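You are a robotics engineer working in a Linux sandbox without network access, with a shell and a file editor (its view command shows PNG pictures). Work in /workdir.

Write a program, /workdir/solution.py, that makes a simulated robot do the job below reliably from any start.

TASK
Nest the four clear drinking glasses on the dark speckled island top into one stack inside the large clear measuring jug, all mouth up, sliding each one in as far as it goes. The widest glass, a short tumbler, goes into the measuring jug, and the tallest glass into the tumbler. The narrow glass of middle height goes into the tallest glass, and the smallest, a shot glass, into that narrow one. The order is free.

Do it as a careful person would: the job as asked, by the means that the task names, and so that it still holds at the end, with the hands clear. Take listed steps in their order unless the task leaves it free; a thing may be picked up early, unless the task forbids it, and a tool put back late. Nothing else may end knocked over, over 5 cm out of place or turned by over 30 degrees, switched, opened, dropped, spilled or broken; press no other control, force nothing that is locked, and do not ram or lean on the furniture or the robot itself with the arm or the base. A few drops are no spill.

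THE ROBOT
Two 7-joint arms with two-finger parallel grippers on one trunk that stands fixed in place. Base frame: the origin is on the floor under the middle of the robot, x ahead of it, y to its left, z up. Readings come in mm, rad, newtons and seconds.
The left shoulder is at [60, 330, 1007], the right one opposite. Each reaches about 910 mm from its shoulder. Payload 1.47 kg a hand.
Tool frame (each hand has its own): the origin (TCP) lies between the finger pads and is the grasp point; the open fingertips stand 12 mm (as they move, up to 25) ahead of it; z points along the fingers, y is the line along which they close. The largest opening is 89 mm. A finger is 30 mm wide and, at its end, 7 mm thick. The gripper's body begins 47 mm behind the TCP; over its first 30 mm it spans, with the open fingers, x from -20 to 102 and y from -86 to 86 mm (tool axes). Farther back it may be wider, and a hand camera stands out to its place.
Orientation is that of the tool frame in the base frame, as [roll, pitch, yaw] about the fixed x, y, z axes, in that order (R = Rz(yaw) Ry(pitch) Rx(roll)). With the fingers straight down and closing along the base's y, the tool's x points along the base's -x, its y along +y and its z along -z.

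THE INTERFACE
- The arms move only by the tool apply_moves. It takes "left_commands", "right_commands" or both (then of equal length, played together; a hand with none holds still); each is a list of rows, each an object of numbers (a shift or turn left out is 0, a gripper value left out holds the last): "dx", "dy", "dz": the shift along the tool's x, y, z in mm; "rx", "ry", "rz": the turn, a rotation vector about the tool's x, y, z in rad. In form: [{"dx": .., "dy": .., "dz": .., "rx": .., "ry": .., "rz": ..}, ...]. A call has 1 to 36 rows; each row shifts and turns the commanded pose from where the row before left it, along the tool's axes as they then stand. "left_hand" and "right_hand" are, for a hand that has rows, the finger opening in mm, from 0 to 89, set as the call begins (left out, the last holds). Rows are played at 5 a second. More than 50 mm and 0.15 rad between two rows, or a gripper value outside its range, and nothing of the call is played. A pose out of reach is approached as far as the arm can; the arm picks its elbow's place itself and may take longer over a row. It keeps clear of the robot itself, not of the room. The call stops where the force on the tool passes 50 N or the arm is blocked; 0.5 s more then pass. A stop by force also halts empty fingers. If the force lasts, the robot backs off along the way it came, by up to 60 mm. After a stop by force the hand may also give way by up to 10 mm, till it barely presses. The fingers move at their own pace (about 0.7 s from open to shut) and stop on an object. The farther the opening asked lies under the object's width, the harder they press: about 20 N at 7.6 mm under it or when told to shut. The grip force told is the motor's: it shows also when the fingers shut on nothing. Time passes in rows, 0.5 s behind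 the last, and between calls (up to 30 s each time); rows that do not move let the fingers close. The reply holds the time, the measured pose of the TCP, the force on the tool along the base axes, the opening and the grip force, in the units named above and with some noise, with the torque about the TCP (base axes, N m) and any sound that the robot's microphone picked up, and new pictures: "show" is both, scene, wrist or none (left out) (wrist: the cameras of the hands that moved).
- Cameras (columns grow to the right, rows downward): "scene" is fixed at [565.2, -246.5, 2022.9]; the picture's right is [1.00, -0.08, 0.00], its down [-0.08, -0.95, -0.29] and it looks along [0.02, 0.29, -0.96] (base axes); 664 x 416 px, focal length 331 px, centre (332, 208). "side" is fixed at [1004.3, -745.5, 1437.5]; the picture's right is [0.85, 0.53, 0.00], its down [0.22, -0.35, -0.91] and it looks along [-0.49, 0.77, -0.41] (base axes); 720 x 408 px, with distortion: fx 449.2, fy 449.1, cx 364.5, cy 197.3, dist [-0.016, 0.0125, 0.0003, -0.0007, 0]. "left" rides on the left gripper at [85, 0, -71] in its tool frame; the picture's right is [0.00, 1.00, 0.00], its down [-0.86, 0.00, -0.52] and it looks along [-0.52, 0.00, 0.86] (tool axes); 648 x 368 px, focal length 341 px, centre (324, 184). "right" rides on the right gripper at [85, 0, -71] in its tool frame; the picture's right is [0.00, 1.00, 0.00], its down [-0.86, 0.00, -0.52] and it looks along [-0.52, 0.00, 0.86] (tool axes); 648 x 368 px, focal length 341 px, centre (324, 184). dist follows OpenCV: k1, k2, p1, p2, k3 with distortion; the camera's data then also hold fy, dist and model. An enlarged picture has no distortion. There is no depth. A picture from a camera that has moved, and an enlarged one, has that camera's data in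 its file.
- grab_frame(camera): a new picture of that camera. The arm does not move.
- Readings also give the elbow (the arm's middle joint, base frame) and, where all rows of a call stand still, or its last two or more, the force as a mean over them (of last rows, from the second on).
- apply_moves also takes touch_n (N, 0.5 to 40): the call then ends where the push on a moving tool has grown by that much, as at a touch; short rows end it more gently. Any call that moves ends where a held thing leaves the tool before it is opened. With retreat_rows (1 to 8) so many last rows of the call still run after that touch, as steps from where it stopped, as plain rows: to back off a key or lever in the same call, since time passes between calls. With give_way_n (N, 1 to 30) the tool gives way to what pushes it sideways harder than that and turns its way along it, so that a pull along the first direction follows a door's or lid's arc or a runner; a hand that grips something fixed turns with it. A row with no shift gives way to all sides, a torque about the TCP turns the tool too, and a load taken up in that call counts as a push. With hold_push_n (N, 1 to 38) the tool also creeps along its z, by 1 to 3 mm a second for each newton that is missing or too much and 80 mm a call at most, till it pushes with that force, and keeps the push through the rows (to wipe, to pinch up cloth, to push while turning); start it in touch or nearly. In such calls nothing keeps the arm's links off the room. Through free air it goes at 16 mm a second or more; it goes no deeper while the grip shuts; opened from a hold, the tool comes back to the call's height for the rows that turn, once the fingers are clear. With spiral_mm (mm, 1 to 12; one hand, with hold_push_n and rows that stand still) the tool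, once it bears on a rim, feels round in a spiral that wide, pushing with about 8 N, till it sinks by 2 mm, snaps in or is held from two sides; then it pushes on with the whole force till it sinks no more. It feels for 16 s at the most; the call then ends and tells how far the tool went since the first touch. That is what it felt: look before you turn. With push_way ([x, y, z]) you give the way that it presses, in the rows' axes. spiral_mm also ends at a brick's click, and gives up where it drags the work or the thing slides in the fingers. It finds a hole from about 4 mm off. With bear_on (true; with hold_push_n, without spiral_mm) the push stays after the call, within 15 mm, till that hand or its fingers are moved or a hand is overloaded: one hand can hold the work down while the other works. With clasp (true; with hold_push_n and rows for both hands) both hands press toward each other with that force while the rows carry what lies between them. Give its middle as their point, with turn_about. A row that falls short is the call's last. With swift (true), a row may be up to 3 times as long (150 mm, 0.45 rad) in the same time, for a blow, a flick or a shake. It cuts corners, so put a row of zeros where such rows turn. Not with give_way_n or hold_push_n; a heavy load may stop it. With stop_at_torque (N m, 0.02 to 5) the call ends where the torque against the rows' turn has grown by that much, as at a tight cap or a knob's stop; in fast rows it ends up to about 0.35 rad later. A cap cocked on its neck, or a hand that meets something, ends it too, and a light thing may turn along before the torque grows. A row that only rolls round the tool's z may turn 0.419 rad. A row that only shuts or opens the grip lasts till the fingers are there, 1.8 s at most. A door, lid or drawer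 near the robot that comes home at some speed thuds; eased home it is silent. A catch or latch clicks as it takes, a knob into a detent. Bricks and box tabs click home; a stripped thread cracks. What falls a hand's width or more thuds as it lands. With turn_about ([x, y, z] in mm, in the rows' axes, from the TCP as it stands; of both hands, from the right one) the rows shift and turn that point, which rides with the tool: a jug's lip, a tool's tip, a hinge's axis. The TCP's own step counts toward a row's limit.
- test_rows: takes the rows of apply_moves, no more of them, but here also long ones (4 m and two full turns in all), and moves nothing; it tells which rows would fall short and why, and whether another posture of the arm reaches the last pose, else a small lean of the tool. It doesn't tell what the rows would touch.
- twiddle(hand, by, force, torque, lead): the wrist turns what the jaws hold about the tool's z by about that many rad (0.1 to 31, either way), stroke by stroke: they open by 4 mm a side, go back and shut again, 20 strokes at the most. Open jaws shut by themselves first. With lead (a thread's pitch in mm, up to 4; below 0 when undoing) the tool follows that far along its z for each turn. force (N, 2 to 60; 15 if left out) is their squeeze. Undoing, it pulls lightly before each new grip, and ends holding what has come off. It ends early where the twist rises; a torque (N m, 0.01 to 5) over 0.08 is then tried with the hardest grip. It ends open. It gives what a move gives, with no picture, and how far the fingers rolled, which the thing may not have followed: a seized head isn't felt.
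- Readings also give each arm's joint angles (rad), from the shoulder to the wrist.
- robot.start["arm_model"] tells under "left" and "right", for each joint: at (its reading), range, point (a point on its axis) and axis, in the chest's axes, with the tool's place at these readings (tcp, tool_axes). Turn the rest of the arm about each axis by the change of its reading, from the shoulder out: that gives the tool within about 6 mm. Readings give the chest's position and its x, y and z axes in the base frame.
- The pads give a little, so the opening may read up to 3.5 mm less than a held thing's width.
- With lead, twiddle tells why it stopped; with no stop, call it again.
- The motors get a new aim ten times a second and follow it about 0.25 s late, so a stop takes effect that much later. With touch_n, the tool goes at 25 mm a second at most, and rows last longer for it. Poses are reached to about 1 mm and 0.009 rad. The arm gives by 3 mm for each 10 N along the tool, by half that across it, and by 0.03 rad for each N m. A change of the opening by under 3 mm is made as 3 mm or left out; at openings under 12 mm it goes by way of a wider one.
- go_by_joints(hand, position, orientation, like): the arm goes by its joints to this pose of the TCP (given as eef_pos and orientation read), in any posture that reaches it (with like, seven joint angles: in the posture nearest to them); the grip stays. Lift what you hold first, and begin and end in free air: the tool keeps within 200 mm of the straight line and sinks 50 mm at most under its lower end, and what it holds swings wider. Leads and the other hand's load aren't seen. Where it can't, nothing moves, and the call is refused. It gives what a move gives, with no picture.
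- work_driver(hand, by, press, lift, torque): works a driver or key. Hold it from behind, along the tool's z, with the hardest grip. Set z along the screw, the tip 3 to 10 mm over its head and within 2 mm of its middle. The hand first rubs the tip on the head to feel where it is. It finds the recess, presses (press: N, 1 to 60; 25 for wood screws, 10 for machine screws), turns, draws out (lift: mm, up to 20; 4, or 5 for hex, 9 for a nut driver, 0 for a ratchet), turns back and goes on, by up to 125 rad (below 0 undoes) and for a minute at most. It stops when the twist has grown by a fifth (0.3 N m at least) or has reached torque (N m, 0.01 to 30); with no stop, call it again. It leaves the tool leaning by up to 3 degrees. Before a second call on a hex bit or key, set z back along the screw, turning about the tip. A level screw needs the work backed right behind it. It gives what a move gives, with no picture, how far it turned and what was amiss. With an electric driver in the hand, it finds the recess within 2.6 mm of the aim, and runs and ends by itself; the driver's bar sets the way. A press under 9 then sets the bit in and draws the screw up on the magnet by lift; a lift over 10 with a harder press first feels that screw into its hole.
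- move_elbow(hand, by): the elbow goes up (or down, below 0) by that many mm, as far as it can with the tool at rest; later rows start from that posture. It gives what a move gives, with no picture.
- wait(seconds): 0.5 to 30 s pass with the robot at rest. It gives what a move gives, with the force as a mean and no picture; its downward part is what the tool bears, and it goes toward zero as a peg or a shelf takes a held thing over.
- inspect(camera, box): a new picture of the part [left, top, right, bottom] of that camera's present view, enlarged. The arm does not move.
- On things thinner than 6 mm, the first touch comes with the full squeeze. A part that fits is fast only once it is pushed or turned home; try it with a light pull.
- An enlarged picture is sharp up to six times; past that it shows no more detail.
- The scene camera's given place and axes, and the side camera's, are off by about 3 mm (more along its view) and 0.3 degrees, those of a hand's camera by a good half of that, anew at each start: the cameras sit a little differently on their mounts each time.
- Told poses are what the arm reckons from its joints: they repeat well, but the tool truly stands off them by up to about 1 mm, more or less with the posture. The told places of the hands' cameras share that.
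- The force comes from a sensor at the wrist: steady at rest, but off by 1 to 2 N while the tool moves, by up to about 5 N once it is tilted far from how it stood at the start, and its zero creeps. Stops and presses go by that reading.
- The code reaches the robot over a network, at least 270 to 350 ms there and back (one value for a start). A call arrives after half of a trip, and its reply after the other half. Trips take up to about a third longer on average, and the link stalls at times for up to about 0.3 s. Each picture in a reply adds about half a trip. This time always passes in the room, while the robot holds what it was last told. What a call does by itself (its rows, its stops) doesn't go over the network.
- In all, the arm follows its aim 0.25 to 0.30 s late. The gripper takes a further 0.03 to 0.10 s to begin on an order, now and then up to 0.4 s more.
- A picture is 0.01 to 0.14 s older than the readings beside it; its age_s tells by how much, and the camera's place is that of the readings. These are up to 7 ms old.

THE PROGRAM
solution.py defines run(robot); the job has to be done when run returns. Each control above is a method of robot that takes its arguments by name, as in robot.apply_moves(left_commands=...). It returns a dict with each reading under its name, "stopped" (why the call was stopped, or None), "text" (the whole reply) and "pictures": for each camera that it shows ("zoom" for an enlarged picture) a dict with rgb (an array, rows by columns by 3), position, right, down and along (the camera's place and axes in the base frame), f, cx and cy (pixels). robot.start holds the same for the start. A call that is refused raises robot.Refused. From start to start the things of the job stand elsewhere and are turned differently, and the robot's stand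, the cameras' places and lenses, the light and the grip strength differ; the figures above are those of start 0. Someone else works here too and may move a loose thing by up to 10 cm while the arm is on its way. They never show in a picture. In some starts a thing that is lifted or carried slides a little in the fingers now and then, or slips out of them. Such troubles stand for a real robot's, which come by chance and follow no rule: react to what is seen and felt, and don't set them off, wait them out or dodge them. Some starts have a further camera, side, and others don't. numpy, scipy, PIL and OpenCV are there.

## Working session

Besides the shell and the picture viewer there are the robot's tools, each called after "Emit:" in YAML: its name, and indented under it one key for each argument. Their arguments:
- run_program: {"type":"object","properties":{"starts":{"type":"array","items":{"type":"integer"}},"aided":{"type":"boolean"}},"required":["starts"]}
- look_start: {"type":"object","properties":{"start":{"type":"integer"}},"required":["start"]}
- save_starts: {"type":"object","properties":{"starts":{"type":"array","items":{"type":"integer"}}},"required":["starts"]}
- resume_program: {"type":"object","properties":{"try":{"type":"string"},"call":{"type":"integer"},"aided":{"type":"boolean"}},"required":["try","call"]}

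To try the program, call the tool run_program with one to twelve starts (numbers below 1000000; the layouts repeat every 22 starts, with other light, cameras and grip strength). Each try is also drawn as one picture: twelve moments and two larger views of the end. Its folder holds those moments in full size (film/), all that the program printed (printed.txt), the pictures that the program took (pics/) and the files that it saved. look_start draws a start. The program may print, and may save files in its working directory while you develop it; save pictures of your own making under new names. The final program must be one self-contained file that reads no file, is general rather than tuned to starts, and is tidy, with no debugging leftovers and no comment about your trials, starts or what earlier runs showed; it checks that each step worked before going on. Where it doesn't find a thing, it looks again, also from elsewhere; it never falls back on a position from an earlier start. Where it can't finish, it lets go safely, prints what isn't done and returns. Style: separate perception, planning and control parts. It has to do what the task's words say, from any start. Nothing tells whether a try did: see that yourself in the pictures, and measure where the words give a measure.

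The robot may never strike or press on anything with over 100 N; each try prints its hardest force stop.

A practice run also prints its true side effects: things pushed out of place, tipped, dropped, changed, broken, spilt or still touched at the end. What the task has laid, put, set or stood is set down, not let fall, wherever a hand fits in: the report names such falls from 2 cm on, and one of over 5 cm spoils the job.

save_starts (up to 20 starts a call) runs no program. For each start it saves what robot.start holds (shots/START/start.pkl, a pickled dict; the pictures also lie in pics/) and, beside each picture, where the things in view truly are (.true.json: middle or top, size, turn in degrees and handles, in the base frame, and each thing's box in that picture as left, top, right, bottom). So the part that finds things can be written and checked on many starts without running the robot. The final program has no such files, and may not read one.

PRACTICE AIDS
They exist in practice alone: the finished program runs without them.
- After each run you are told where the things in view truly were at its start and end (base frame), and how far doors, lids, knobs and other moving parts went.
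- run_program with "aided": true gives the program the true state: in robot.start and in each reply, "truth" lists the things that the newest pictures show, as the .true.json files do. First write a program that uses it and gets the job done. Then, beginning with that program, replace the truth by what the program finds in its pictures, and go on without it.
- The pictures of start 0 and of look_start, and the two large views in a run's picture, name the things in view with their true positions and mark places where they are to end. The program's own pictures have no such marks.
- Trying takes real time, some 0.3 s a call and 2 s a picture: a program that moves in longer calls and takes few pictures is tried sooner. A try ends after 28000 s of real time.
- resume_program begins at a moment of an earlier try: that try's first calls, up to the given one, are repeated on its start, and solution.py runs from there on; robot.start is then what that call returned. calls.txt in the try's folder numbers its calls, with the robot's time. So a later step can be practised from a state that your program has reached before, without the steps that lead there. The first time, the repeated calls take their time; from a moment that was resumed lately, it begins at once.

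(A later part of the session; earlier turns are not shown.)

View /workdir/v/a.png

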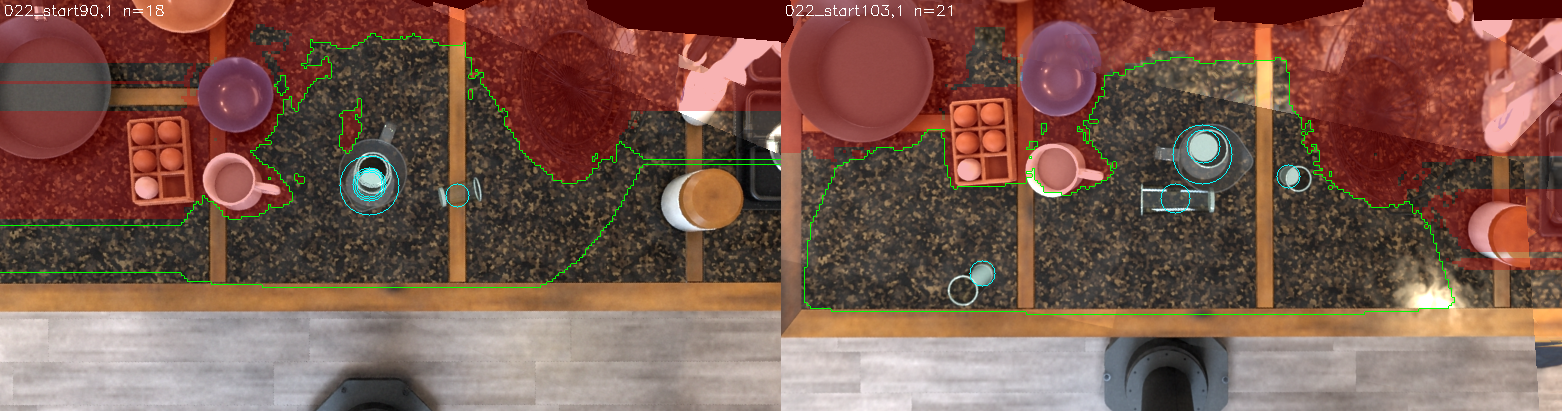

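```bash
cd /workdir && wc -l src/*.py && cat build.sh lg.sh && cat src/a_head.py src/b_perc.py
```

```text
   86 src/a_head.py
  209 src/b_perc.py
  280 src/c_perc2.py
  712 src/d_plan.py
  552 src/e_ctrl.py
 1839 total
#!/bin/bash
# build.sh final | dev | resurvey
cd /workdir
cat src/a_head.py src/b_perc.py src/c_perc2.py src/d_plan.py src/e_ctrl.py > solution.py
if [ "$1" != final ]; then cat dev/log.py >> solution.py; [ "$1" = resurvey ] && echo "RESURVEY=True" >> solution.py || echo "RESURVEY=False" >> solution.py; fi
python -c "import solution"
#!/bin/bash
sed -e 's/ q\[[^]]*\]//' -e 's/  */ /g' -e 's/\[ /[/g' /workdir/runs/$1/log.txt
"""Nest four clear drinking glasses into one stack inside the measuring jug.

Perception finds the vessels by their rims and feet and maps what else stands
on the island. Planning chooses the order of the moves and, for each, the hand,
its lean and its way. Control carries the moves out and checks every step by
sight and touch. Lengths are in mm and angles in degrees unless said otherwise.
"""

import copy
import itertools
from contextlib import suppress
from dataclasses import dataclass, field, replace
from functools import cache, partial

import cv2
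import numpy as np
from scipy import ndimage
from scipy.spatial.transform import Rotation, Slerp

# ----------------------------------------------------------------------------
# The things of the job and the robot's build
# ----------------------------------------------------------------------------

TOP_Z = 900.0
CLUTTER_HEIGHT = 130.0      # allowed for any other thing on the island
OVERHANG = 45.0             # of such a thing beyond its foot, at the most
UP = np.array([0.0, 0.0, 1.0])


@dataclass(frozen=True)
class Vessel:
    name: str
    radius: float       # outside, at the rim
    foot_radius: float
    height: float
    seat: float         # its foot above the top, in the finished stack

    @property
    def ring_radius(self):
        """Radius of the middle of the rim."""
        return self.radius - 1.7

    def radius_at(self, along):
        """Outer radius so far from its middle toward the mouth."""
        return np.interp(along / self.height, (-0.5, 0.5), (self.foot_radius, self.radius))


JUG = Vessel("measuring jug", 60.0, 50.0, 145.0, 0.0)
TUMBLER = Vessel("tumbler", 35.0, 28.0, 100.0, 4.0)
TALL = Vessel("tall glass", 31.0, 24.8, 140.0, 21.0)
NARROW = Vessel("narrow glass", 27.0, 21.6, 110.0, 42.0)
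SHOT = Vessel("shot glass", 24.0, 19.2, 75.0, 83.0)
VESSELS = (JUG, TUMBLER, TALL, NARROW, SHOT)
GLASSES = VESSELS[1:]
HOST = dict(zip(GLASSES, VESSELS))
HANDLE_REACH, HANDLE_HEIGHT, SPOUT_REACH = 101.0, 132.0, 72.0
RIM_WIDTH = 3.0
FACET = 36.0                # a glass goes in deepest with its facets on its host's
JUG_WALL_WIDTH = 7.0        # between flat pads

SHOULDER = {"left": np.array([60.0, 330.0, 1007.0]),
            "right": np.array([60.0, -330.0, 1007.0])}
HAND_CAMERA = np.array([85.0, 0.0, -71.0])
FULL_GAP = 89.0
FINGER_HALF_WIDTH = 15.0


def fingertip(gap):
    """How far the fingertips stand ahead of the TCP; they swing on 55 mm links."""
    return np.sqrt(55.0 ** 2 - (gap / 2 - 9.0) ** 2) - 30.0


def heading(angle):
    """Level unit vectors (x, y) that point along the given angles."""
    angle = np.radians(angle)
    return np.stack([np.cos(angle), np.sin(angle)], axis=-1)


def bearing(vector):
    return float(np.degrees(np.arctan2(vector[1], vector[0])))


def length(vector):
    return float(np.linalg.norm(vector))


# ----------------------------------------------------------------------------
# Perception
# ----------------------------------------------------------------------------

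GLASS_TINT = np.array([-0.85, 1.0, 0.0], np.float32)   # pale green rims and feet
JUG_HAZE = np.array([-0.45, 0.0, 1.0], np.float32)     # grey haze, blind to specks
SPOKES = heading(np.arange(0.0, 360.0, 10.0))
RING = np.pad(SPOKES, ((0, 0), (0, 1)))


@dataclass(frozen=True)
class Grid:
    """Level raster; arrays on it are indexed [x, y]."""
    origin: np.ndarray
    shape: tuple
    step: float

    @staticmethod
    def between(low, high, step):
        counts = np.ceil((np.asarray(high) - low) / step).astype(int) + 1
        return Grid(np.asarray(low, float), tuple(np.maximum(counts, 1)), step)

    @staticmethod
    def around(xy, half, step):
        return Grid.between(np.asarray(xy) - half, np.asarray(xy) + half, step)

    def padded(self, cells):
        shape = tuple(n + 2 * cells for n in self.shape)
        return Grid(self.origin - cells * self.step, shape, self.step)

    def place(self, index):
        return self.origin + self.step * np.asarray(index, float)

    def places(self):
        return self.place(np.moveaxis(np.indices(self.shape), 0, -1))

    def read(self, values, xy):
        """The values of the cells nearest to the places xy."""
        index = np.rint((xy - self.origin) / self.step).astype(int)
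        index = np.clip(index, 0, np.array(self.shape) - 1)
        return values[index[..., 0], index[..., 1]]


WORK_LOW, WORK_HIGH = np.array([-100.0, -1280.0]), np.array([1160.0, 1280.0])


class View:
    """A picture with its camera. Pixels that the robot hides are NaN."""

    def __init__(self, picture, tool=None):
        self.position = np.asarray(picture["position"], float)
        lens = np.array([[picture["f"], 0, picture["cx"] - 0.5],
                         [0, picture["f"], picture["cy"] - 0.5], [0, 0, 1]])
        self.rays = lens @ np.array([picture[k] for k in ("right", "down", "along")])
        self.rgb = np.array(picture["rgb"], np.float32)
        self.rgb[..., 1] += 3 * np.maximum(self.rgb[..., 1] - 245, 0)   # clipped green
        self.f = picture["f"]
        self.on_hand = tool is not None
        if self.on_hand:
            self.whole = View(picture)
            self._hide_fingers(*tool)

    def hide(self, points):
        """Blanks out the convex body round the points."""
        outline = cv2.convexHull(self.project(points).astype(np.int32))
        hidden = cv2.fillConvexPoly(np.zeros(self.rgb.shape[:2], np.uint8), outline, 1)
        self.rgb[hidden > 0] = np.nan

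    def _hide_fingers(self, tcp, axes, gap):
        tip = fingertip(gap)
        for side, (half, thick, short) in itertools.product(
                (-1, 1), ((17, 9, -2), (11, 15, 8), (16, 40, 38))):
            box = itertools.product((-half, half),
                                    (side * (gap / 2 - 1), side * (gap / 2 + thick)),
                                    (tip - short, -45))
            self.hide(tcp + np.array(list(box)) @ axes.T)

    def hide_rim(self, middle, radius):
        ring = self.project(middle + RING * radius)
        width = int(2 * RIM_WIDTH * self.f / length(middle - self.position))
        hidden = np.zeros(self.rgb.shape[:2], np.uint8)
        cv2.polylines(hidden, [np.rint(ring).astype(np.int32)], True, 1, width)
        self.rgb[hidden > 0] = np.nan

    def highlights(self):
        """A view whose first two colours tell, from 0 to 1, where there is a thin
        line and where a patch of the glasses' tint."""
        view, tint = copy.copy(self), self.rgb @ GLASS_TINT
        view.rgb = self.rgb * 0
        for channel, size in enumerate((4.0, 30.0)):
            side = 2 * int(size / self.pixel_size(TOP_Z) + 0.5) + 1
            lead = ndimage.white_tophat(np.nan_to_num(tint), side)
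            view.rgb[..., channel] += ndimage.maximum_filter(np.clip(lead / 20 - 0.5, 0, 1), 3)
        return view

    def project(self, points):
        seen = (points - self.position) @ self.rays.T
        return seen[..., :2] / np.maximum(seen[..., 2:], 1.0)

    def cast(self, xy, height):
        """The spots of the top that lie behind points so high above it."""
        above = self.position[2] - TOP_Z
        return self.position[:2] + (xy - self.position[:2]) * above / (above - height)

    def pixel_size(self, z):
        return (self.position[2] - z) / self.f

    def sample(self, points, weights):
        """A mix of the colours, read where a 2-D array of points is seen."""
        at = self.project(points).astype(np.float32)
        return cv2.remap(self.rgb @ weights, at, None, cv2.INTER_LINEAR,
                         borderValue=np.nan)

    def level_image(self, grid, z, weights):
        """A mix of the colours, as if all that is seen lay at height z."""
        image = self.rgb @ weights
        coarser = grid.step / self.pixel_size(z)
        if coarser > 1.2:
            image = cv2.GaussianBlur(image, (0, 0), 0.4 * coarser)
        corner = np.r_[grid.origin, z] - self.position
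        warp = self.rays @ np.c_[[0, grid.step, 0], [grid.step, 0, 0], corner]
        return cv2.warpPerspective(image, warp, grid.shape[::-1], borderValue=np.nan,
                                   flags=cv2.INTER_LINEAR | cv2.WARP_INVERSE_MAP)

    def extent(self):
        """Lowest and highest (x, y) of the work area that the picture shows."""
        rows, columns = self.rgb.shape[:2]
        corners = np.array(list(itertools.product((0, columns), (0, rows), (1,))))
        rays = corners @ np.linalg.inv(self.rays).T
        steps = (TOP_Z - self.position[2]) / np.minimum(rays[:, 2:], -0.3)
        spots = np.clip(self.position[:2] + rays[:, :2] * steps, WORK_LOW, WORK_HIGH)
        return spots.min(axis=0), spots.max(axis=0)


def circle_score(view, grid, z, weights, bright, darks, contrast):
    """For each centre on the grid: on which share of the spokes the picture is
    brighter at the radius `bright` than at all the radii `darks`."""
    pad = int(max(bright, *darks) / grid.step) + 2
    image = view.level_image(grid.padded(pad), z, weights)

    def at(offset):
        i, j = pad + np.rint(offset / grid.step).astype(int)
        return image[i:i + grid.shape[0], j:j + grid.shape[1]]

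    total = np.zeros(grid.shape, np.float32)
    seen = np.zeros(grid.shape, np.float32)
    for spoke in SPOKES:
        ground = np.maximum.reduce([at(spoke * dark) for dark in darks])
        vote = np.clip((at(spoke * bright) - ground) / contrast - 0.25, 0.0, 1.0)
        known = ~np.isnan(vote)
        np.add(total, vote, out=total, where=known)
        seen += known
    return total / np.maximum(seen, 0.7 * len(SPOKES))


def rim_score(view, grid, vessel, z):
    blur = max(view.pixel_size(z), grid.step)
    if vessel is JUG:
        return circle_score(view, grid, z, JUG_HAZE, JUG.radius - 1 - 0.5 * blur,
                            [JUG.radius + 1.5 + 1.5 * blur], 12.0)
    ring, width = vessel.ring_radius, 2.8 + 1.2 * blur
    return circle_score(view, grid, z - 1, GLASS_TINT, ring,
                        [ring - width, ring + width], 12.0)


def foot_score(view, grid, vessel, z):
    blur = max(view.pixel_size(z), grid.step)
    foot = vessel.foot_radius
    if vessel is JUG:
        return circle_score(view, grid, z + 2, JUG_HAZE, foot - 2 - blur,
                            [foot + 2 + 1.5 * blur], 8.0)
    return circle_score(view, grid, z + 6, GLASS_TINT, foot - 2 - blur,
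                        [foot + 3 + 1.5 * blur], 14.0)


def standing_score(view, grid, vessel):
    """How well the vessel, standing on the top, fits at each place (0 to 1)."""
    return np.sqrt(rim_score(view, grid, vessel, TOP_Z + vessel.height)
                   * foot_score(view, grid, vessel, TOP_Z))


def band_score(view, grid, rims):
    """The same for a nest of glasses, given as {glass: height of its rim}. Its
    upper rims merge into one band, of which only the two edges are tested."""
    beyond = 0.8 + 1.2 * max(view.pixel_size(max(rims.values())), grid.step)

    def edge(glass, radius, way):
        return circle_score(view, grid, rims[glass] - 1, GLASS_TINT, radius - 1.3 * way,
                            [radius + beyond * way], 14.0)

    band = [glass for glass, z in rims.items() if z > max(rims.values()) - 25]
    outer = edge(band[0], band[0].ring_radius + RIM_WIDTH / 2, 1)
    inner = edge(band[-1], band[-1].ring_radius - RIM_WIDTH / 2, -1)
    play = int(1.5 / grid.step) if len(band) > 1 else 0
    return np.sqrt(outer * ndimage.maximum_filter(inner, 2 * play + 1))


def peaks(score, grid, count):
    """The best (score, place) pairs that lie well apart."""
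    score = cv2.GaussianBlur(score, (0, 0), 0.6)
    reach = int(30 / grid.step)
    found = []
    for _ in range(count):
        i, j = np.unravel_index(np.argmax(score), score.shape)
        found.append((float(score[i, j]), grid.place((i, j))))
        score[max(i - reach, 0):i + reach, max(j - reach, 0):j + reach] = 0
    return found
```

```bash
cd /workdir && cat src/c_perc2.py
```

```text
SURE_SCORE = 0.62


class Spotter:
    """Collects evidence from many views on where the vessels stand. `nests`
    gives, for each vessel sought, the rim heights of the glasses of its nest."""

    def __init__(self, nests, views):
        self.nests = nests
        self.sightings = {vessel: [] for vessel in nests}
        for view in views:
            self.add(view)

    def add(self, view):
        grid = Grid.between(*view.extent(), 1.5)
        for vessel, rims in self.nests.items():
            fit = (band_score(view, grid, rims) if len(rims) > 1
                   else standing_score(view, grid, vessel))
            self.sightings[vessel] += [(*peak, view.on_hand) for peak in peaks(fit, grid, 4)]

    def _guesses(self, vessel):
        """(support, place, sure) for each place, the best supported first."""
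        left = sorted(self.sightings[vessel], key=lambda s: -s[0])
        guesses = []
        while left:
            middle = left[0][1]
            group = [s for s in left if length(s[1] - middle) < 20]
            left = [s for s in left if length(s[1] - middle) >= 20]
            close = [s for s in group if s[2] and s[0] >= SURE_SCORE]
            second = group[1][0] if len(group) > 1 else 0.0
            place = np.mean([s[1] for s in close], axis=0) if close else middle
            guesses.append((group[0][0] + 0.3 * second, place, bool(close)))
        return sorted(guesses, key=lambda guess: -guess[0])[:5]

    def verdict(self):
        """{vessel: (place, sure)} for the vessels that get a place of their own;
        only the tumbler may share the jug's."""
        def merit(choice):
            clash = any(length(a[1] - b[1]) < 42 and (one, other) != (JUG, TUMBLER)
                        for (one, a), (other, b) in itertools.combinations(choice, 2))
            return -1.0 if clash else sum(guess[0] ** 3 for _, guess in choice)

        options = [[*self._guesses(vessel), None] for vessel in self.nests]
        choices = ([(vessel, guess) for vessel, guess in zip(self.nests, guesses) if guess]
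                   for guesses in itertools.product(*options))
        return {vessel: guess[1:] for vessel, guess in max(choices, key=merit)}

    def missing(self):
        """The vessels that have not been seen for sure."""
        verdict = self.verdict()
        return [v for v in self.nests if v not in verdict or not verdict[v][1]]


def best_band(view, rims, grid):
    """(sharpness, score, place) of the best fit of a nest's rims on the grid."""
    score = band_score(view, grid, rims)
    sharpness, place = peaks(cv2.GaussianBlur(score, (0, 0), 1.2), grid, 1)[0]
    return sharpness, float(grid.read(score, place)), place


def find_rim(view, rims, xy, half):
    """Where a glass or a nest of glasses stands, if that is near xy, or None."""
    _, score, place = best_band(view, rims, Grid.around(xy, half, 0.7))
    return place if score > (0.45 if length(place - xy) < 20 else 0.6) else None


def find_held_rim(view, glass, guess):
    """The middle of the rim of the glass in the hand, or None if it isn't made out."""
    grid = Grid.around(guess[:2], 12.0, 0.7)
    fits = [(*best_band(view.whole, {glass: z}, grid), z)
            for z in guess[2] + np.arange(6.0, -20.0, -2.0)]
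    _, score, place, z = max(fits, key=lambda fit: fit[0])
    return np.r_[place, z] if score > 0.4 else None


def find_held_tilt(view, glass, rim, azimuth):
    """How far a held glass's foot has swung out toward the azimuth, from under
    the middle of its rim; zero if the foot can't be made out."""
    grid, drop = Grid.around(rim[:2], 24.0, 0.7), glass.height - 7
    score = np.minimum(*(circle_score(view, grid, rim[2] - drop, GLASS_TINT, within,
                                      [glass.foot_radius + 1.5], 14.0)
                         for within in (glass.foot_radius - 2.5, glass.foot_radius - 8)))
    _, place = peaks(cv2.GaussianBlur(score, (0, 0), 2.0), grid, 1)[0]
    if grid.read(score, place) < 0.45:
        return 0.0
    return bearing((drop, (place - rim[:2]) @ heading(azimuth)))


def lying_hoops(glass, way):
    """Points round the rim and round the foot of a glass that lies with its mouth
    toward the bearing `way`, from the spot of the top under its middle."""
    hoops = []
    for along in (glass.height / 2 - 1.5, 4.0 - glass.height / 2):
        radius = glass.radius_at(along)
        across, up = SPOKES[::2].T * (radius - RIM_WIDTH / 2)
        hoops.append(np.c_[along * heading(way) + np.outer(across, heading(way + 90)),
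                           radius + up])
    return np.array(hoops)


def find_lying(views, glass):
    """(place of its middle, bearing of its mouth) if the glass lies on its side
    somewhere on the top, or None."""
    grid = Grid.between(WORK_LOW, WORK_HIGH, 2.5)
    pad = int((glass.height / 2 + glass.radius) / grid.step)
    views = [view.highlights() for view in views if view.on_hand]

    @cache
    def evidence(channel, level):
        images = np.array([view.level_image(grid.padded(pad), TOP_Z + level * grid.step,
                                            np.eye(3, dtype=np.float32)[channel])
                           for view in views])
        seen = np.count_nonzero(~np.isnan(images), axis=0)
        return np.float32(np.nansum(images, axis=0) / np.maximum(seen, 3))

    def share(channel, hoop):
        return sum(evidence(channel, level)[pad + i:, pad + j:][:grid.shape[0], :grid.shape[1]]
                   for i, j, level in np.rint(hoop / grid.step).astype(int)) / len(hoop)

    fits = []
    for way in np.arange(0.0, 360.0, 3.0):
        rim, foot = lying_hoops(glass, way)
        fits.append((*peaks(np.sqrt(share(0, rim) * share(1, foot)), grid, 1)[0], way))
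    score, place, way = max(fits, key=lambda fit: fit[0])
    return (place, way) if score > SURE_SCORE else None


def find_jug(view, xy, half, empty=True):
    """Where the jug stands, if that is near xy, or None."""
    grid = Grid.around(xy, half, 0.8)
    score = rim_score(view, grid, JUG, TOP_Z + JUG.height)
    if empty:
        foot = ndimage.maximum_filter(foot_score(view, grid, JUG, TOP_Z), 3)
        score = 0.65 * score + 0.35 * foot
    best, place = peaks(score, grid, 1)[0]
    return place if best > 0.5 else None


def find_handle(views, xy):
    """The bearing of the jug's handle."""
    angles = np.arange(0.0, 360.0, 2.0)
    bars = xy + heading(angles)[:, None] * np.arange(70.0, 97.0, 2.0)[:, None]
    aside = 17.0 * heading(angles + 90)[:, None]
    height = np.full((*bars.shape[:2], 1), TOP_Z + HANDLE_HEIGHT - 4)
    votes = np.zeros(len(angles))
    for view in views:
        on, left, right = (view.sample(np.concatenate([bars + shift, height], axis=-1),
                                       JUG_HAZE) for shift in (0.0, aside, -aside))
        lead = np.nan_to_num(on - np.maximum(left, right))
        votes += np.clip(lead / 15.0, 0.0, 1.0).mean(axis=1) ** 2
    return float(angles[ndimage.gaussian_filter1d(votes, 2.0, mode="wrap").argmax()])


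class Pattern:
    """The fine pattern that a view shows on the plane of the island top."""

    STEP = 2.0

    def __init__(self, view, grid, outlines):
        self.view = view
        warm, blue = (view.level_image(grid, TOP_Z, np.float32(weights))
                      for weights in ((1.0, 0.3, -0.3), (0.0, 0.0, 1.0)))
        self.seen = ndimage.minimum_filter(~np.isnan(warm), 7)
        tone = np.log(np.maximum(np.nan_to_num(warm), 0) + 25)
        detail = cv2.GaussianBlur(tone, (0, 0), 0.9) - cv2.GaussianBlur(tone, (0, 0), 3)
        power = cv2.GaussianBlur(detail ** 2, (0, 0), 4)
        self.detail = (detail / np.sqrt(power + 4e-4) * self.seen).astype(np.float32)
        usual = np.percentile(blue[self.seen], 25) if self.seen.any() else 0.0
        self.dark = self.seen & (cv2.blur(np.nan_to_num(blue), (7, 7)) < 2 * usual + 15)
        self.glazed = np.any([cover(grid, view.cast(points[:, :2], points[:, 2:] - TOP_Z), 12)
                              for points in outlines], axis=0) & self.seen
        self.tried = np.zeros(grid.shape, np.float32)
        self.agreed = np.zeros(grid.shape, np.float32)

    def _alignment(self, other):
        """The small warp that lays the other's pattern on this one, or None."""
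        half, slack = 12, 9
        both = ndimage.minimum_filter(self.seen & other.seen, 2 * half)
        here, there, far = [], [], half + slack
        for i, j in np.argwhere(both[far:-far:14, far:-far:14]) * 14 + far:
            match = cv2.matchTemplate(other.detail[i - far:i + far, j - far:j + far],
                                      self.detail[i - half:i + half, j - half:j + half],
                                      cv2.TM_CCOEFF_NORMED)
            _, best, _, (column, row) = cv2.minMaxLoc(match)
            if best > 0.7 and np.count_nonzero(match > 0.7 * best) < 14:
                here.append((j, i))
                there.append((j + column - slack, i + row - slack))
        if len(here) < 10:
            return None
        return cv2.estimateAffine2D(np.float32(here), np.float32(there),
                                    ransacReprojThreshold=1.5)[0]

    def compare(self, other):
        """Counts, in both views, where they should and where they do show the same
        specks. A vessel in front of them is an excuse."""
        warp = self._alignment(other)
        if warp is None:
            return
        moved = cv2.warpAffine(other.detail, warp, self.detail.shape[::-1],
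                               flags=cv2.INTER_LINEAR | cv2.WARP_INVERSE_MAP)
        both, own, others = (cv2.GaussianBlur(image, (0, 0), 2.6) for image in
                             (self.detail * moved, self.detail ** 2, moved ** 2))
        dark = self.dark & other.dark
        same = dark & (both > 0.82 * np.sqrt(own * others) + 0.03)
        same, due = (cv2.morphologyEx(np.uint8(mask), cv2.MORPH_OPEN, disc(5)) > 0
                     for mask in (same, dark & ~self.glazed & ~other.glazed))
        for pattern in (self, other):
            pattern.tried += same | due
            pattern.agreed += same


def disc(radius):
    return cv2.getStructuringElement(cv2.MORPH_ELLIPSE, (2 * radius + 1,) * 2)


def cover(grid, xy, margin):
    """Which cells lie within the margin of the convex hull of the places xy."""
    hull = cv2.convexHull(np.rint((xy - grid.origin) / grid.step).astype(np.int32))
    mask = cv2.fillConvexPoly(np.zeros(grid.shape[::-1], np.uint8), hull, 1)
    return cv2.dilate(mask, disc(round(margin / grid.step))).T > 0


@dataclass
class Clutter:
    """What is known of the island top besides the five vessels."""
    grid: Grid
    distance: np.ndarray    # to the nearest other thing; below zero within it
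    room: np.ndarray        # to the nearest other thing or the island's border

    def trimmed(self, xy, by):
        """The same with the allowance round the things near xy cut down."""
        near = np.linalg.norm(self.grid.places() - xy, axis=-1) < 160
        return replace(self, distance=self.distance + by * near)


def carve(patterns, fine, bare, cells):
    """For each level above the cells, from the top up: where a body may be. There
    is none on a line of sight to bare top, nor where most lines meet a vessel."""
    levels = np.arange(5.0, CLUTTER_HEIGHT - 10, 10.0)
    votes = np.zeros((len(levels), *cells.shape[:2]))
    for pattern in patterns:
        blocked = pattern.seen & (~pattern.dark | (pattern.tried > 0))
        vote = np.select([bare & (pattern.agreed > 0), pattern.glazed, blocked],
                         [len(patterns), 1, -1])
        votes += [fine.read(vote, pattern.view.cast(cells, level)) for level in levels]
    return votes <= 0


def map_clutter(views, outlines):
    """The top is bare where most views agree on its specks; what hides it stands
    on it. `outlines` holds points round each of the vessels, which are left out."""
    places = np.array([points[:, :2].mean(axis=0) for points in outlines])
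    fine = Grid.between(places.min(axis=0) - 380, places.max(axis=0) + 380, Pattern.STEP)
    patterns = [Pattern(view, fine, outlines) for view in views]
    for one, other in itertools.combinations(patterns, 2):
        one.compare(other)
    agreement = (sum(pattern.agreed for pattern in patterns)
                 / np.maximum(sum(pattern.tried for pattern in patterns), 1))

    grid = Grid.between(fine.origin, fine.place(fine.shape), 6.0)
    cells = grid.places()

    def distance_to(mask):
        if not mask.any():
            return np.full(grid.shape, np.inf)
        return ndimage.distance_transform_edt(~mask) * grid.step

    plain = ndimage.binary_opening(fine.read(agreement, cells) > 0.6, disc(4))
    if not plain.any():
        return None
    vessels = np.any([cover(grid, points[:, :2], 20) for points in outlines], axis=0)
    patches, _ = ndimage.label(distance_to(plain | vessels) < 40)
    island = np.r_[cells[plain & np.isin(patches, patches[vessels])], places]
    inland, past_near_edge = (distance_to(~cover(grid, xy, 0)) > 15
                              for xy in (island, np.r_[island, 4 * island]))
    hidden = carve(patterns, fine, agreement > 0.4, cells) & past_near_edge & ~vessels
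    feet = ndimage.binary_opening(hidden[0], disc(2))
    things = hidden.any(axis=0) & (distance_to(feet) < OVERHANG)
    return Clutter(grid, distance_to(things) - distance_to(~things),
                   distance_to(things | ~inland))
```

```bash
cd /workdir && sed -n 1,380p src/d_plan.py
```

```text
# ----------------------------------------------------------------------------
# Planning
# ----------------------------------------------------------------------------

WRIST_BACK, WRIST_ASIDE = 247.0, 76.0   # the wrist joint, from the TCP
ARM_REACH = 644.0                       # shoulder to wrist, all but stretched
ARM_FOLD = 205.0                        # the same, folded up
FILL_REACH = 860.0                      # shoulder to a jug that can still be filled
JUG_NUDGE = 30.0                        # how much nearer a farther jug is stood
JUG_PLAY = 24.0                         # of the stack in the jug, at the most
LEANS = np.arange(10.0, 80.0, 3.0)
RIGHTING_LEANS = (-12.0, -20.0, -28.0)  # for taking a lying glass to stand it up
RELAYING_LEANS = (2.0, 15.0, 30.0, 45.0, 55.0)  # and to lay it elsewhere
SKEWS = (0.0, 8.0, -8.0, 16.0, -16.0, 26.0, -26.0, 38.0, -38.0, 50.0, -50.0)
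GRIP_DEPTH = {JUG: 26.0, TUMBLER: 18.0, TALL: 24.0, NARROW: 18.0, SHOT: 18.0}
LEAN_COST = {JUG: 0.3, TUMBLER: 2.5, TALL: 0.8, NARROW: 1.5, SHOT: 0.8}
LEAST_CLEARANCE = 5.0
LOW_MARGIN = 32.0                       # kept from things when carrying past them
LIFT = 15.0
TIGHT = 9.0                             # the cost of a pick with barely any room
RETRY = 8.0                             # and that of a grip that has failed before


@dataclass(frozen=True)
class Scene:
    """Where the vessels are, which glasses are in the jug, and what else there is."""
    places: dict
    handle: float
    clutter: Clutter
    stack: tuple = ()
    lying: dict = field(default_factory=dict)   # bearings of tipped glasses' mouths
    jug_home: np.ndarray = None     # set while the jug is not where it is to end
    handle_home: float = None       # the handle's bearing as first seen
    failed: tuple = ()              # grips that have not worked

    @property
    def loose(self):
        return GLASSES[len(self.stack):]

    @property
    def standing(self):
        return [glass for glass in self.loose if glass not in self.lying]

    def rim(self, vessel):
        seat = vessel.seat if vessel in self.stack else 0.0
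        return np.r_[self.places[vessel], TOP_Z + seat + vessel.height]

    def outline(self, vessel):
        """Points round the vessel's rim and foot, and on the jug's handle."""
        foot = np.r_[self.places[vessel], TOP_Z]
        if vessel in self.lying:
            return foot + np.concatenate(lying_hoops(vessel, self.lying[vessel]))
        rings = [self.rim(vessel) + RING * vessel.radius, foot + RING * vessel.foot_radius]
        if vessel is JUG:
            rings += [foot + np.r_[(HANDLE_REACH - 10) * heading(self.handle), z] + RING * 10
                      for z in (30.0, HANDLE_HEIGHT)]
        return np.concatenate(rings)

    def nest(self, vessel):
        """The vessel and all that are nested with it."""
        return (vessel,) if vessel in self.loose else (JUG, *self.stack)

    def rim_heights(self, vessel):
        return {g: self.rim(g)[2] for g in self.nest(vessel) if g is not JUG}

    def visible_nests(self):
        """{vessel: rim heights} for the stack or the empty jug, and each loose glass."""
        first = TUMBLER if self.stack else JUG
        return {vessel: self.rim_heights(vessel) for vessel in (first, *self.loose)}

    def seen_at(self, vessel, xy):
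        """The scene with the vessel at xy, and all shifted that has to go along."""
        slid = vessel in self.stack and length(xy - self.places[JUG]) < JUG_PLAY
        shift = xy - self.places[vessel]
        places = {**self.places, **{v: self.places[v] + shift
                                    for v in (self.stack if slid else self.nest(vessel))}}
        aside = self.jug_home is not None and length(places[JUG] - self.jug_home) > 14
        return replace(self, places=places, jug_home=self.jug_home if aside else None)

    def laid(self, glass, xy, way):
        return replace(self.seen_at(glass, xy), lying={**self.lying, glass: way})

    def stacked(self, xy):
        """The scene with the next glass in the jug, at xy."""
        stack = (*self.stack, self.loose[0])
        return replace(self, stack=stack, places={**self.places, **dict.fromkeys(stack, xy)})

    def _obstacles(self, xy, skip):
        """(level distance from the points xy, top) for each obstacle."""
        def post(middle, radius, top):
            return np.linalg.norm(xy - middle, axis=-1) - radius, top

        clutter = self.clutter
        yield np.zeros(xy.shape[:-1]), TOP_Z
        yield clutter.grid.read(clutter.distance, xy), TOP_Z + CLUTTER_HEIGHT
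        for vessel, place in self.places.items():
            if vessel in self.lying and vessel not in skip:
                for share in (-0.35, 0.0, 0.35):
                    yield post(place + share * vessel.height * heading(self.lying[vessel]),
                               1.2 * vessel.radius, TOP_Z + 2 * vessel.radius)
            elif vessel not in skip:
                yield post(place, vessel.radius, self.rim(vessel)[2])
        if JUG not in skip:
            jug, way = self.places[JUG], heading(self.handle)
            yield post(jug - way * (SPOUT_REACH - 20), 20, TOP_Z + JUG.height)
            for reach in (HANDLE_REACH - 12, HANDLE_REACH - 30):
                yield post(jug + way * reach, 14, TOP_Z + HANDLE_HEIGHT)

    def clearance(self, points, skip):
        """The least distance between the points and anything not skipped."""
        return min(np.hypot(np.maximum(aside, 0), np.maximum(points[..., 2] - top, 0)).min()
                   for aside, top in self._obstacles(points[..., :2], skip))

    def roof(self, xy, skip, margin):
        """The height of the tallest thing within the margin of each place."""
        return np.max([np.where(aside < margin, top, TOP_Z)
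                       for aside, top in self._obstacles(xy, skip)], axis=0)

    def free_spots(self, glass, hands, count):
        """Bare spots for the glass, those best reached by the hands first."""
        cells = self.clutter.grid.places()[self.clutter.room > 20]
        cells = cells[self.roof(cells, (glass,), 85) <= TOP_Z]
        if self.jug_home is not None:
            cells = cells[np.linalg.norm(cells - self.jug_home, axis=-1) > 180]
        effort = np.max([np.abs(np.linalg.norm(cells - SHOULDER[hand][:2], axis=-1) - 560)
                         for hand in hands], axis=0)
        cells = cells[np.argsort(effort)]
        spots = []
        while len(cells) and len(spots) < count:
            spots.append(cells[0])
            cells = cells[np.linalg.norm(cells - cells[0], axis=-1) > 110]
        return spots

    def jug_sweep(self, spot):
        """The places that the jug passes over on a straight way to the spot."""
        outline = np.r_[SPOKES * SPOUT_REACH, [heading(self.handle) * (HANDLE_REACH + 5)]]
        return np.linspace(self.places[JUG], spot, 12)[2:, None] + outline

    def jug_can_glide(self, spot):
        return (self.clutter.grid.read(self.clutter.room, spot) > 10
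                and self.roof(self.jug_sweep(spot), self.nest(JUG), 12).max() <= TOP_Z)


def tool_axes(azimuth, lean):
    """The fingers point down, leaning toward the azimuth, the camera on that side."""
    return Rotation.from_euler("xyz", [180.0, -lean, azimuth], degrees=True).as_matrix()


def turned(vectors, angle):
    """The vectors, turned about the vertical."""
    cos, sin = np.cos(np.radians(angle)), np.sin(np.radians(angle))
    x, y, z = np.moveaxis(vectors, -1, 0)
    return np.stack([x * cos - y * sin, x * sin + y * cos, z + 0 * cos], axis=-1)


def hand_shape(gap):
    """Points on the fingers, their links, the gripper, its camera and its plug,
    and the wrist, in the tool frame."""
    half, tip = gap / 2, fingertip(gap)
    blocks = (((-15, 15), (half + 7,), (tip, tip - 20, tip - 40)),
              ((-8, 8), (half + 14,), (tip - 10, tip - 25)),
              ((-14, 14), (half + 20,), (tip - 45,)),
              ((-7, 7), (half + 30, half + 42), (tip - 62, tip - 80)),
              ((-25, 25), (0, 25, 52), (-47, -70)),
              ((-36, 36), (0, 25, 48), (-100, -125, -150)),
              ((-57,), (0, 22), (-82, -105, -128)),
              ((68, 104), (17,), (-52, -90)))
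    points = [(x, side * y, z) for block in blocks
              for x, y, z in itertools.product(*block) for side in (-1, 1)]
    for radius, z in ((43, -170), (43, -195), (85, -205), (110, -220), (122, -247)):
        points += [(*xy, z) for xy in radius * heading(np.arange(120.0, 241.0, 15.0))]
    return np.array(points, float)


FOREARM = np.array([(back, aside, 0.25 * back - 48) for back in range(0, 301, 25)
                    for aside in (-70, -35, 0, 35, 70)], float)


class Grip:
    """How a hand takes a vessel, at some lean: a glass across its rim, the jug
    by the wall on its left (side 1) or right (side -1).
    A station (x, y, z, skew) says where the rim's middle is, and how far the
    hand is turned about it from pointing straight away from the shoulder."""

    def __init__(self, hand, vessel, lean, side=0):
        self.hand, self.vessel, self.side = hand, vessel, side
        self.depth = GRIP_DEPTH[vessel]
        if side:                # the inner finger has to pass over the rim behind
            self.depth = min(self.depth, 47 / np.tan(np.radians(lean)))
        self.lift = LIFT if side else self.depth + 10   # clear of a glass left behind
        self.width = JUG_WALL_WIDTH if side else 2 * vessel.radius - 1
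        self.open_gap = min(FULL_GAP, self.width + 24)
        self.load = RING[::3] * vessel.radius - vessel.height * UP
        self.set_lean(lean)

    def _tcp_at(self, lean):
        """The TCP from the station: the fingers' lower corner is at the grip's depth."""
        slope = np.tan(np.radians(max(lean, 1.0)))
        ahead = min(self.depth / slope, 2 * FINGER_HALF_WIDTH * np.cos(np.radians(lean)))
        corner = np.array([min((self.depth * slope - ahead) / 2, 13.0 if self.side else 4.0),
                           self.side * self.vessel.ring_radius, -self.depth])
        return corner - tool_axes(0.0, lean) @ [-FINGER_HALF_WIDTH, 0, fingertip(self.width)]

    def set_lean(self, lean):
        self.lean, self.tcp = lean, self._tcp_at(lean)
        axes = tool_axes(0.0, lean)
        self.along = axes[:, 2]
        self.camera = self.tcp + axes @ HAND_CAMERA
        self.wrist = self.tcp - axes @ [WRIST_ASIDE, 0.0, WRIST_BACK]
        self.shape = self.tcp + hand_shape(self.open_gap) @ axes.T

    def is_like(self, other):
        return ((self.hand, self.vessel, self.side) == (other.hand, other.vessel, other.side)
                and abs(self.lean - other.lean) < 5)

    def azimuth(self, stations):
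        away = stations[..., :2] - SHOULDER[self.hand][:2]
        return np.degrees(np.arctan2(away[..., 1], away[..., 0])) + stations[..., 3]

    def station(self, rim, azimuth):
        return np.r_[rim, (azimuth - self.azimuth(np.r_[rim, 0.0]) + 180) % 360 - 180]

    def station_of(self, tcp, axes):
        azimuth = bearing(axes[:, 1]) + 90
        return self.station(tcp - turned(self.tcp, azimuth), azimuth)

    def pose(self, station):
        azimuth = self.azimuth(station)
        return station[:3] + turned(self.tcp, azimuth), tool_axes(azimuth, self.lean)

    def shifted(self, station, ahead=0.0, up=0.0):
        azimuth = self.azimuth(station)
        return self.station(station[:3] + np.r_[ahead * heading(azimuth), up], azimuth)

    def hover(self, station):
        """The station from which the open hand looks at a rim."""
        return self.shifted(station, -30 * np.sin(np.radians(self.lean)), 30 + self.depth)

    def stretch(self, stations):
        """How far the wrist has to be from the shoulder."""
        azimuth = self.azimuth(stations)
        flange = (stations[..., :3] + turned(self.tcp - WRIST_BACK * self.along, azimuth)
                  - SHOULDER[self.hand])
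        along = np.sum(flange * turned(self.along, azimuth), axis=-1)
        across = np.sqrt(np.maximum(np.sum(flange ** 2, axis=-1) - along ** 2, 0))
        return np.hypot(along, across - WRIST_ASIDE)

    def body(self, stations, loaded=False):
        """Points on the hand, the forearm and the held glass, for each station."""
        shape = np.r_[self.shape, self.load] if loaded else self.shape
        azimuth, rims = self.azimuth(stations)[:, None], stations[:, None, :3]
        wrist = rims + turned(self.wrist, azimuth)
        home = SHOULDER[self.hand] - wrist
        back = np.degrees(np.arctan2(home[..., 1], home[..., 0]))
        return np.concatenate([rims + turned(shape, azimuth),
                               wrist + turned(FOREARM, back)], axis=1)


class BodyGrip(Grip):
    """How a hand takes a lying glass: across its body, leaning along it. `mouth`
    is 0 where the mouth points along the hand's azimuth, else 180. The station
    is the glass's own height above its lowest point, over its middle. When the
    hand's lean is changed, the glass turns with it."""

    def __init__(self, hand, glass, lean, mouth):
        self.mouth, self.first_lean = mouth, lean
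        self.offset = -np.sign(lean) * (glass.height / 2 - min(glass.height / 3, 36.0))
        super().__init__(hand, glass, lean)
        self.depth = glass.height - glass.radius + 18
        self.lift, self.open_gap = LIFT, 2 * glass.radius + 11
        self.width = 2 * glass.radius_at(-self.offset if mouth else self.offset)
        self.load = np.concatenate(np.linspace(*lying_hoops(glass, mouth), 4)) - glass.height * UP

    def _tcp_at(self, lean):
        glass, (cos, sin) = self.vessel, heading(lean - self.first_lean)
        middle = glass.height * (sin / 2 - 1) + glass.radius_at(0.0) * cos
        return np.array([self.offset * cos - 9 * sin, 0, middle + self.offset * sin + 9 * cos])

    def hover(self, station):
        return self.shifted(station, up=self.vessel.radius + 28)

    def righting(self):
        """The grips that lead on from this one till the glass is upright, if any do."""
        upright, grips = self.first_lean + 87.5, []
        if not self.mouth and upright < LEANS[-1]:
            for lean in np.linspace(self.first_lean, upright, 7):
                grips.append(copy.copy(self))
                grips[-1].set_lean(lean)
        return grips


def grips_for(vessel):
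    leans, sides = (LEANS[LEANS < 65], (1, -1)) if vessel is JUG else (LEANS, (0,))
    return [Grip(hand, vessel, lean, side)
            for lean, hand, side in itertools.product(leans, SHOULDER, sides)]


def high_way(grip, corners, height):
    """Stations along the corners, at that height or as high as the arm gets. A hand
    that leans far loses its skew late, or its wrist would wind itself up."""
    way = np.concatenate([np.linspace(a, b, int(length((b - a)[:2]) / 12) + 2)
                          for a, b in zip(corners, corners[1:])])
    first, last = way[[0, -1], 3]
    if grip.lean > 60 and abs(first) > abs(last) + 5:
        way[:, 3] = first + (last - first) * np.linspace(0, 1, len(way)) ** 5
    heights = np.arange(height, TOP_Z, -3.0)
    columns = np.repeat(way[:, None], len(heights), axis=1)
    columns[..., 2] = heights
    way[:, 2] = heights[np.maximum(grip.stretch(columns), ARM_REACH + 2).argmin(axis=1)]
    return way


def headroom(scene, grip, way, loaded, margin):
    """How far the hand and its load are above everything, at each station."""
    points = grip.body(way, loaded)
    roof = scene.roof(points[..., :2], (grip.vessel,) if loaded else (), margin)
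    return (points[..., 2] - roof).min(axis=1)


def free_ways(scene, grip, start, end, loaded):
    """Ways from above start to above end, over everything. Where the arm can't
    reach that high, they run lower, if need be round things."""
    tallest = max(scene.rim(vessel)[2] for vessel in VESSELS)
    height = tallest + (grip.vessel.height + 23 if loaded else grip.depth + 35)
    bends = [[]] + [[base + np.r_[reach * way, 0, 0]] for reach in (70, 140, 220)
                    for base in (start, end) for way in SPOKES[::3]]
    for bend in bends:
        way = high_way(grip, [start, *bend, end], height)
        if (grip.stretch(way).max() <= ARM_REACH + 2
                and headroom(scene, grip, way, loaded, 10).min() > 6):
            yield way


def steps(points):
    return np.linalg.norm(np.diff(points, axis=0, prepend=points[:1]), axis=1)


def lowered(scene, grip, way, ends):
    """A loaded way, brought down as far as things and the heights of its two ends
    allow, so that a glass that slips has not far to fall. It rises only once."""
    run = np.cumsum(steps(way[:, :2]))
    margin = np.minimum(5 + 0.4 * np.minimum(run, run[-1] - run), LOW_MARGIN)[:, None]
    need = np.maximum(way[:, 2] - headroom(scene, grip, way, True, margin) + 16,
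                      TOP_Z + grip.vessel.height + grip.lift)
    need[[0, -1]] = np.maximum(need[[0, -1]], ends)
    need = np.max(need - 4 * np.abs(run[:, None] - run), axis=1)
    need = np.minimum(np.maximum.accumulate(need), np.maximum.accumulate(need[::-1])[::-1])
    return np.c_[way[:, :2], np.minimum(need, way[:, 2]), way[:, 3]]


def exposure(scene, grip, way):
    """A loaded way's length, with the parts counting much more on which the glass
    is high up or near the island's edge."""
    high = np.clip((way[:, 2] - TOP_Z - grip.vessel.height - 40) / 50, 0.0, 1.0)
    outside = scene.clutter.grid.read(scene.clutter.room, way[:, :2]) <= 0
    return np.sum(steps(way[:, :3]) * (1 + 4 * np.maximum(high, outside)))


def plan_way(scene, grip, start, end, loaded):
    """The stations of the best way from above start to above end, or None."""
    ways = free_ways(scene, grip, start, end, loaded)
    if not loaded:
        return next(ways, None)
    if grip.vessel is JUG:
        return np.array([start, end])
    ways = (lowered(scene, grip, way, (start[2], end[2])) for way in ways)
    return min((way for way in ways if grip.stretch(way).min() > ARM_FOLD - 10),
               key=lambda way: exposure(scene, grip, np.r_[[start], way, [end]]), default=None)


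def off_centre(grip):
    """How far beyond the jug's middle the tumbler goes, so that a leaning hand
    gets deep enough into the jug's mouth."""
    return float(np.clip(0.6 * (grip.lean - 33), 0.0, 11.0))


def pick_stations(scene, grip, skew):
    """Where the hand looks at the vessel, grips it, and has lifted it."""
```

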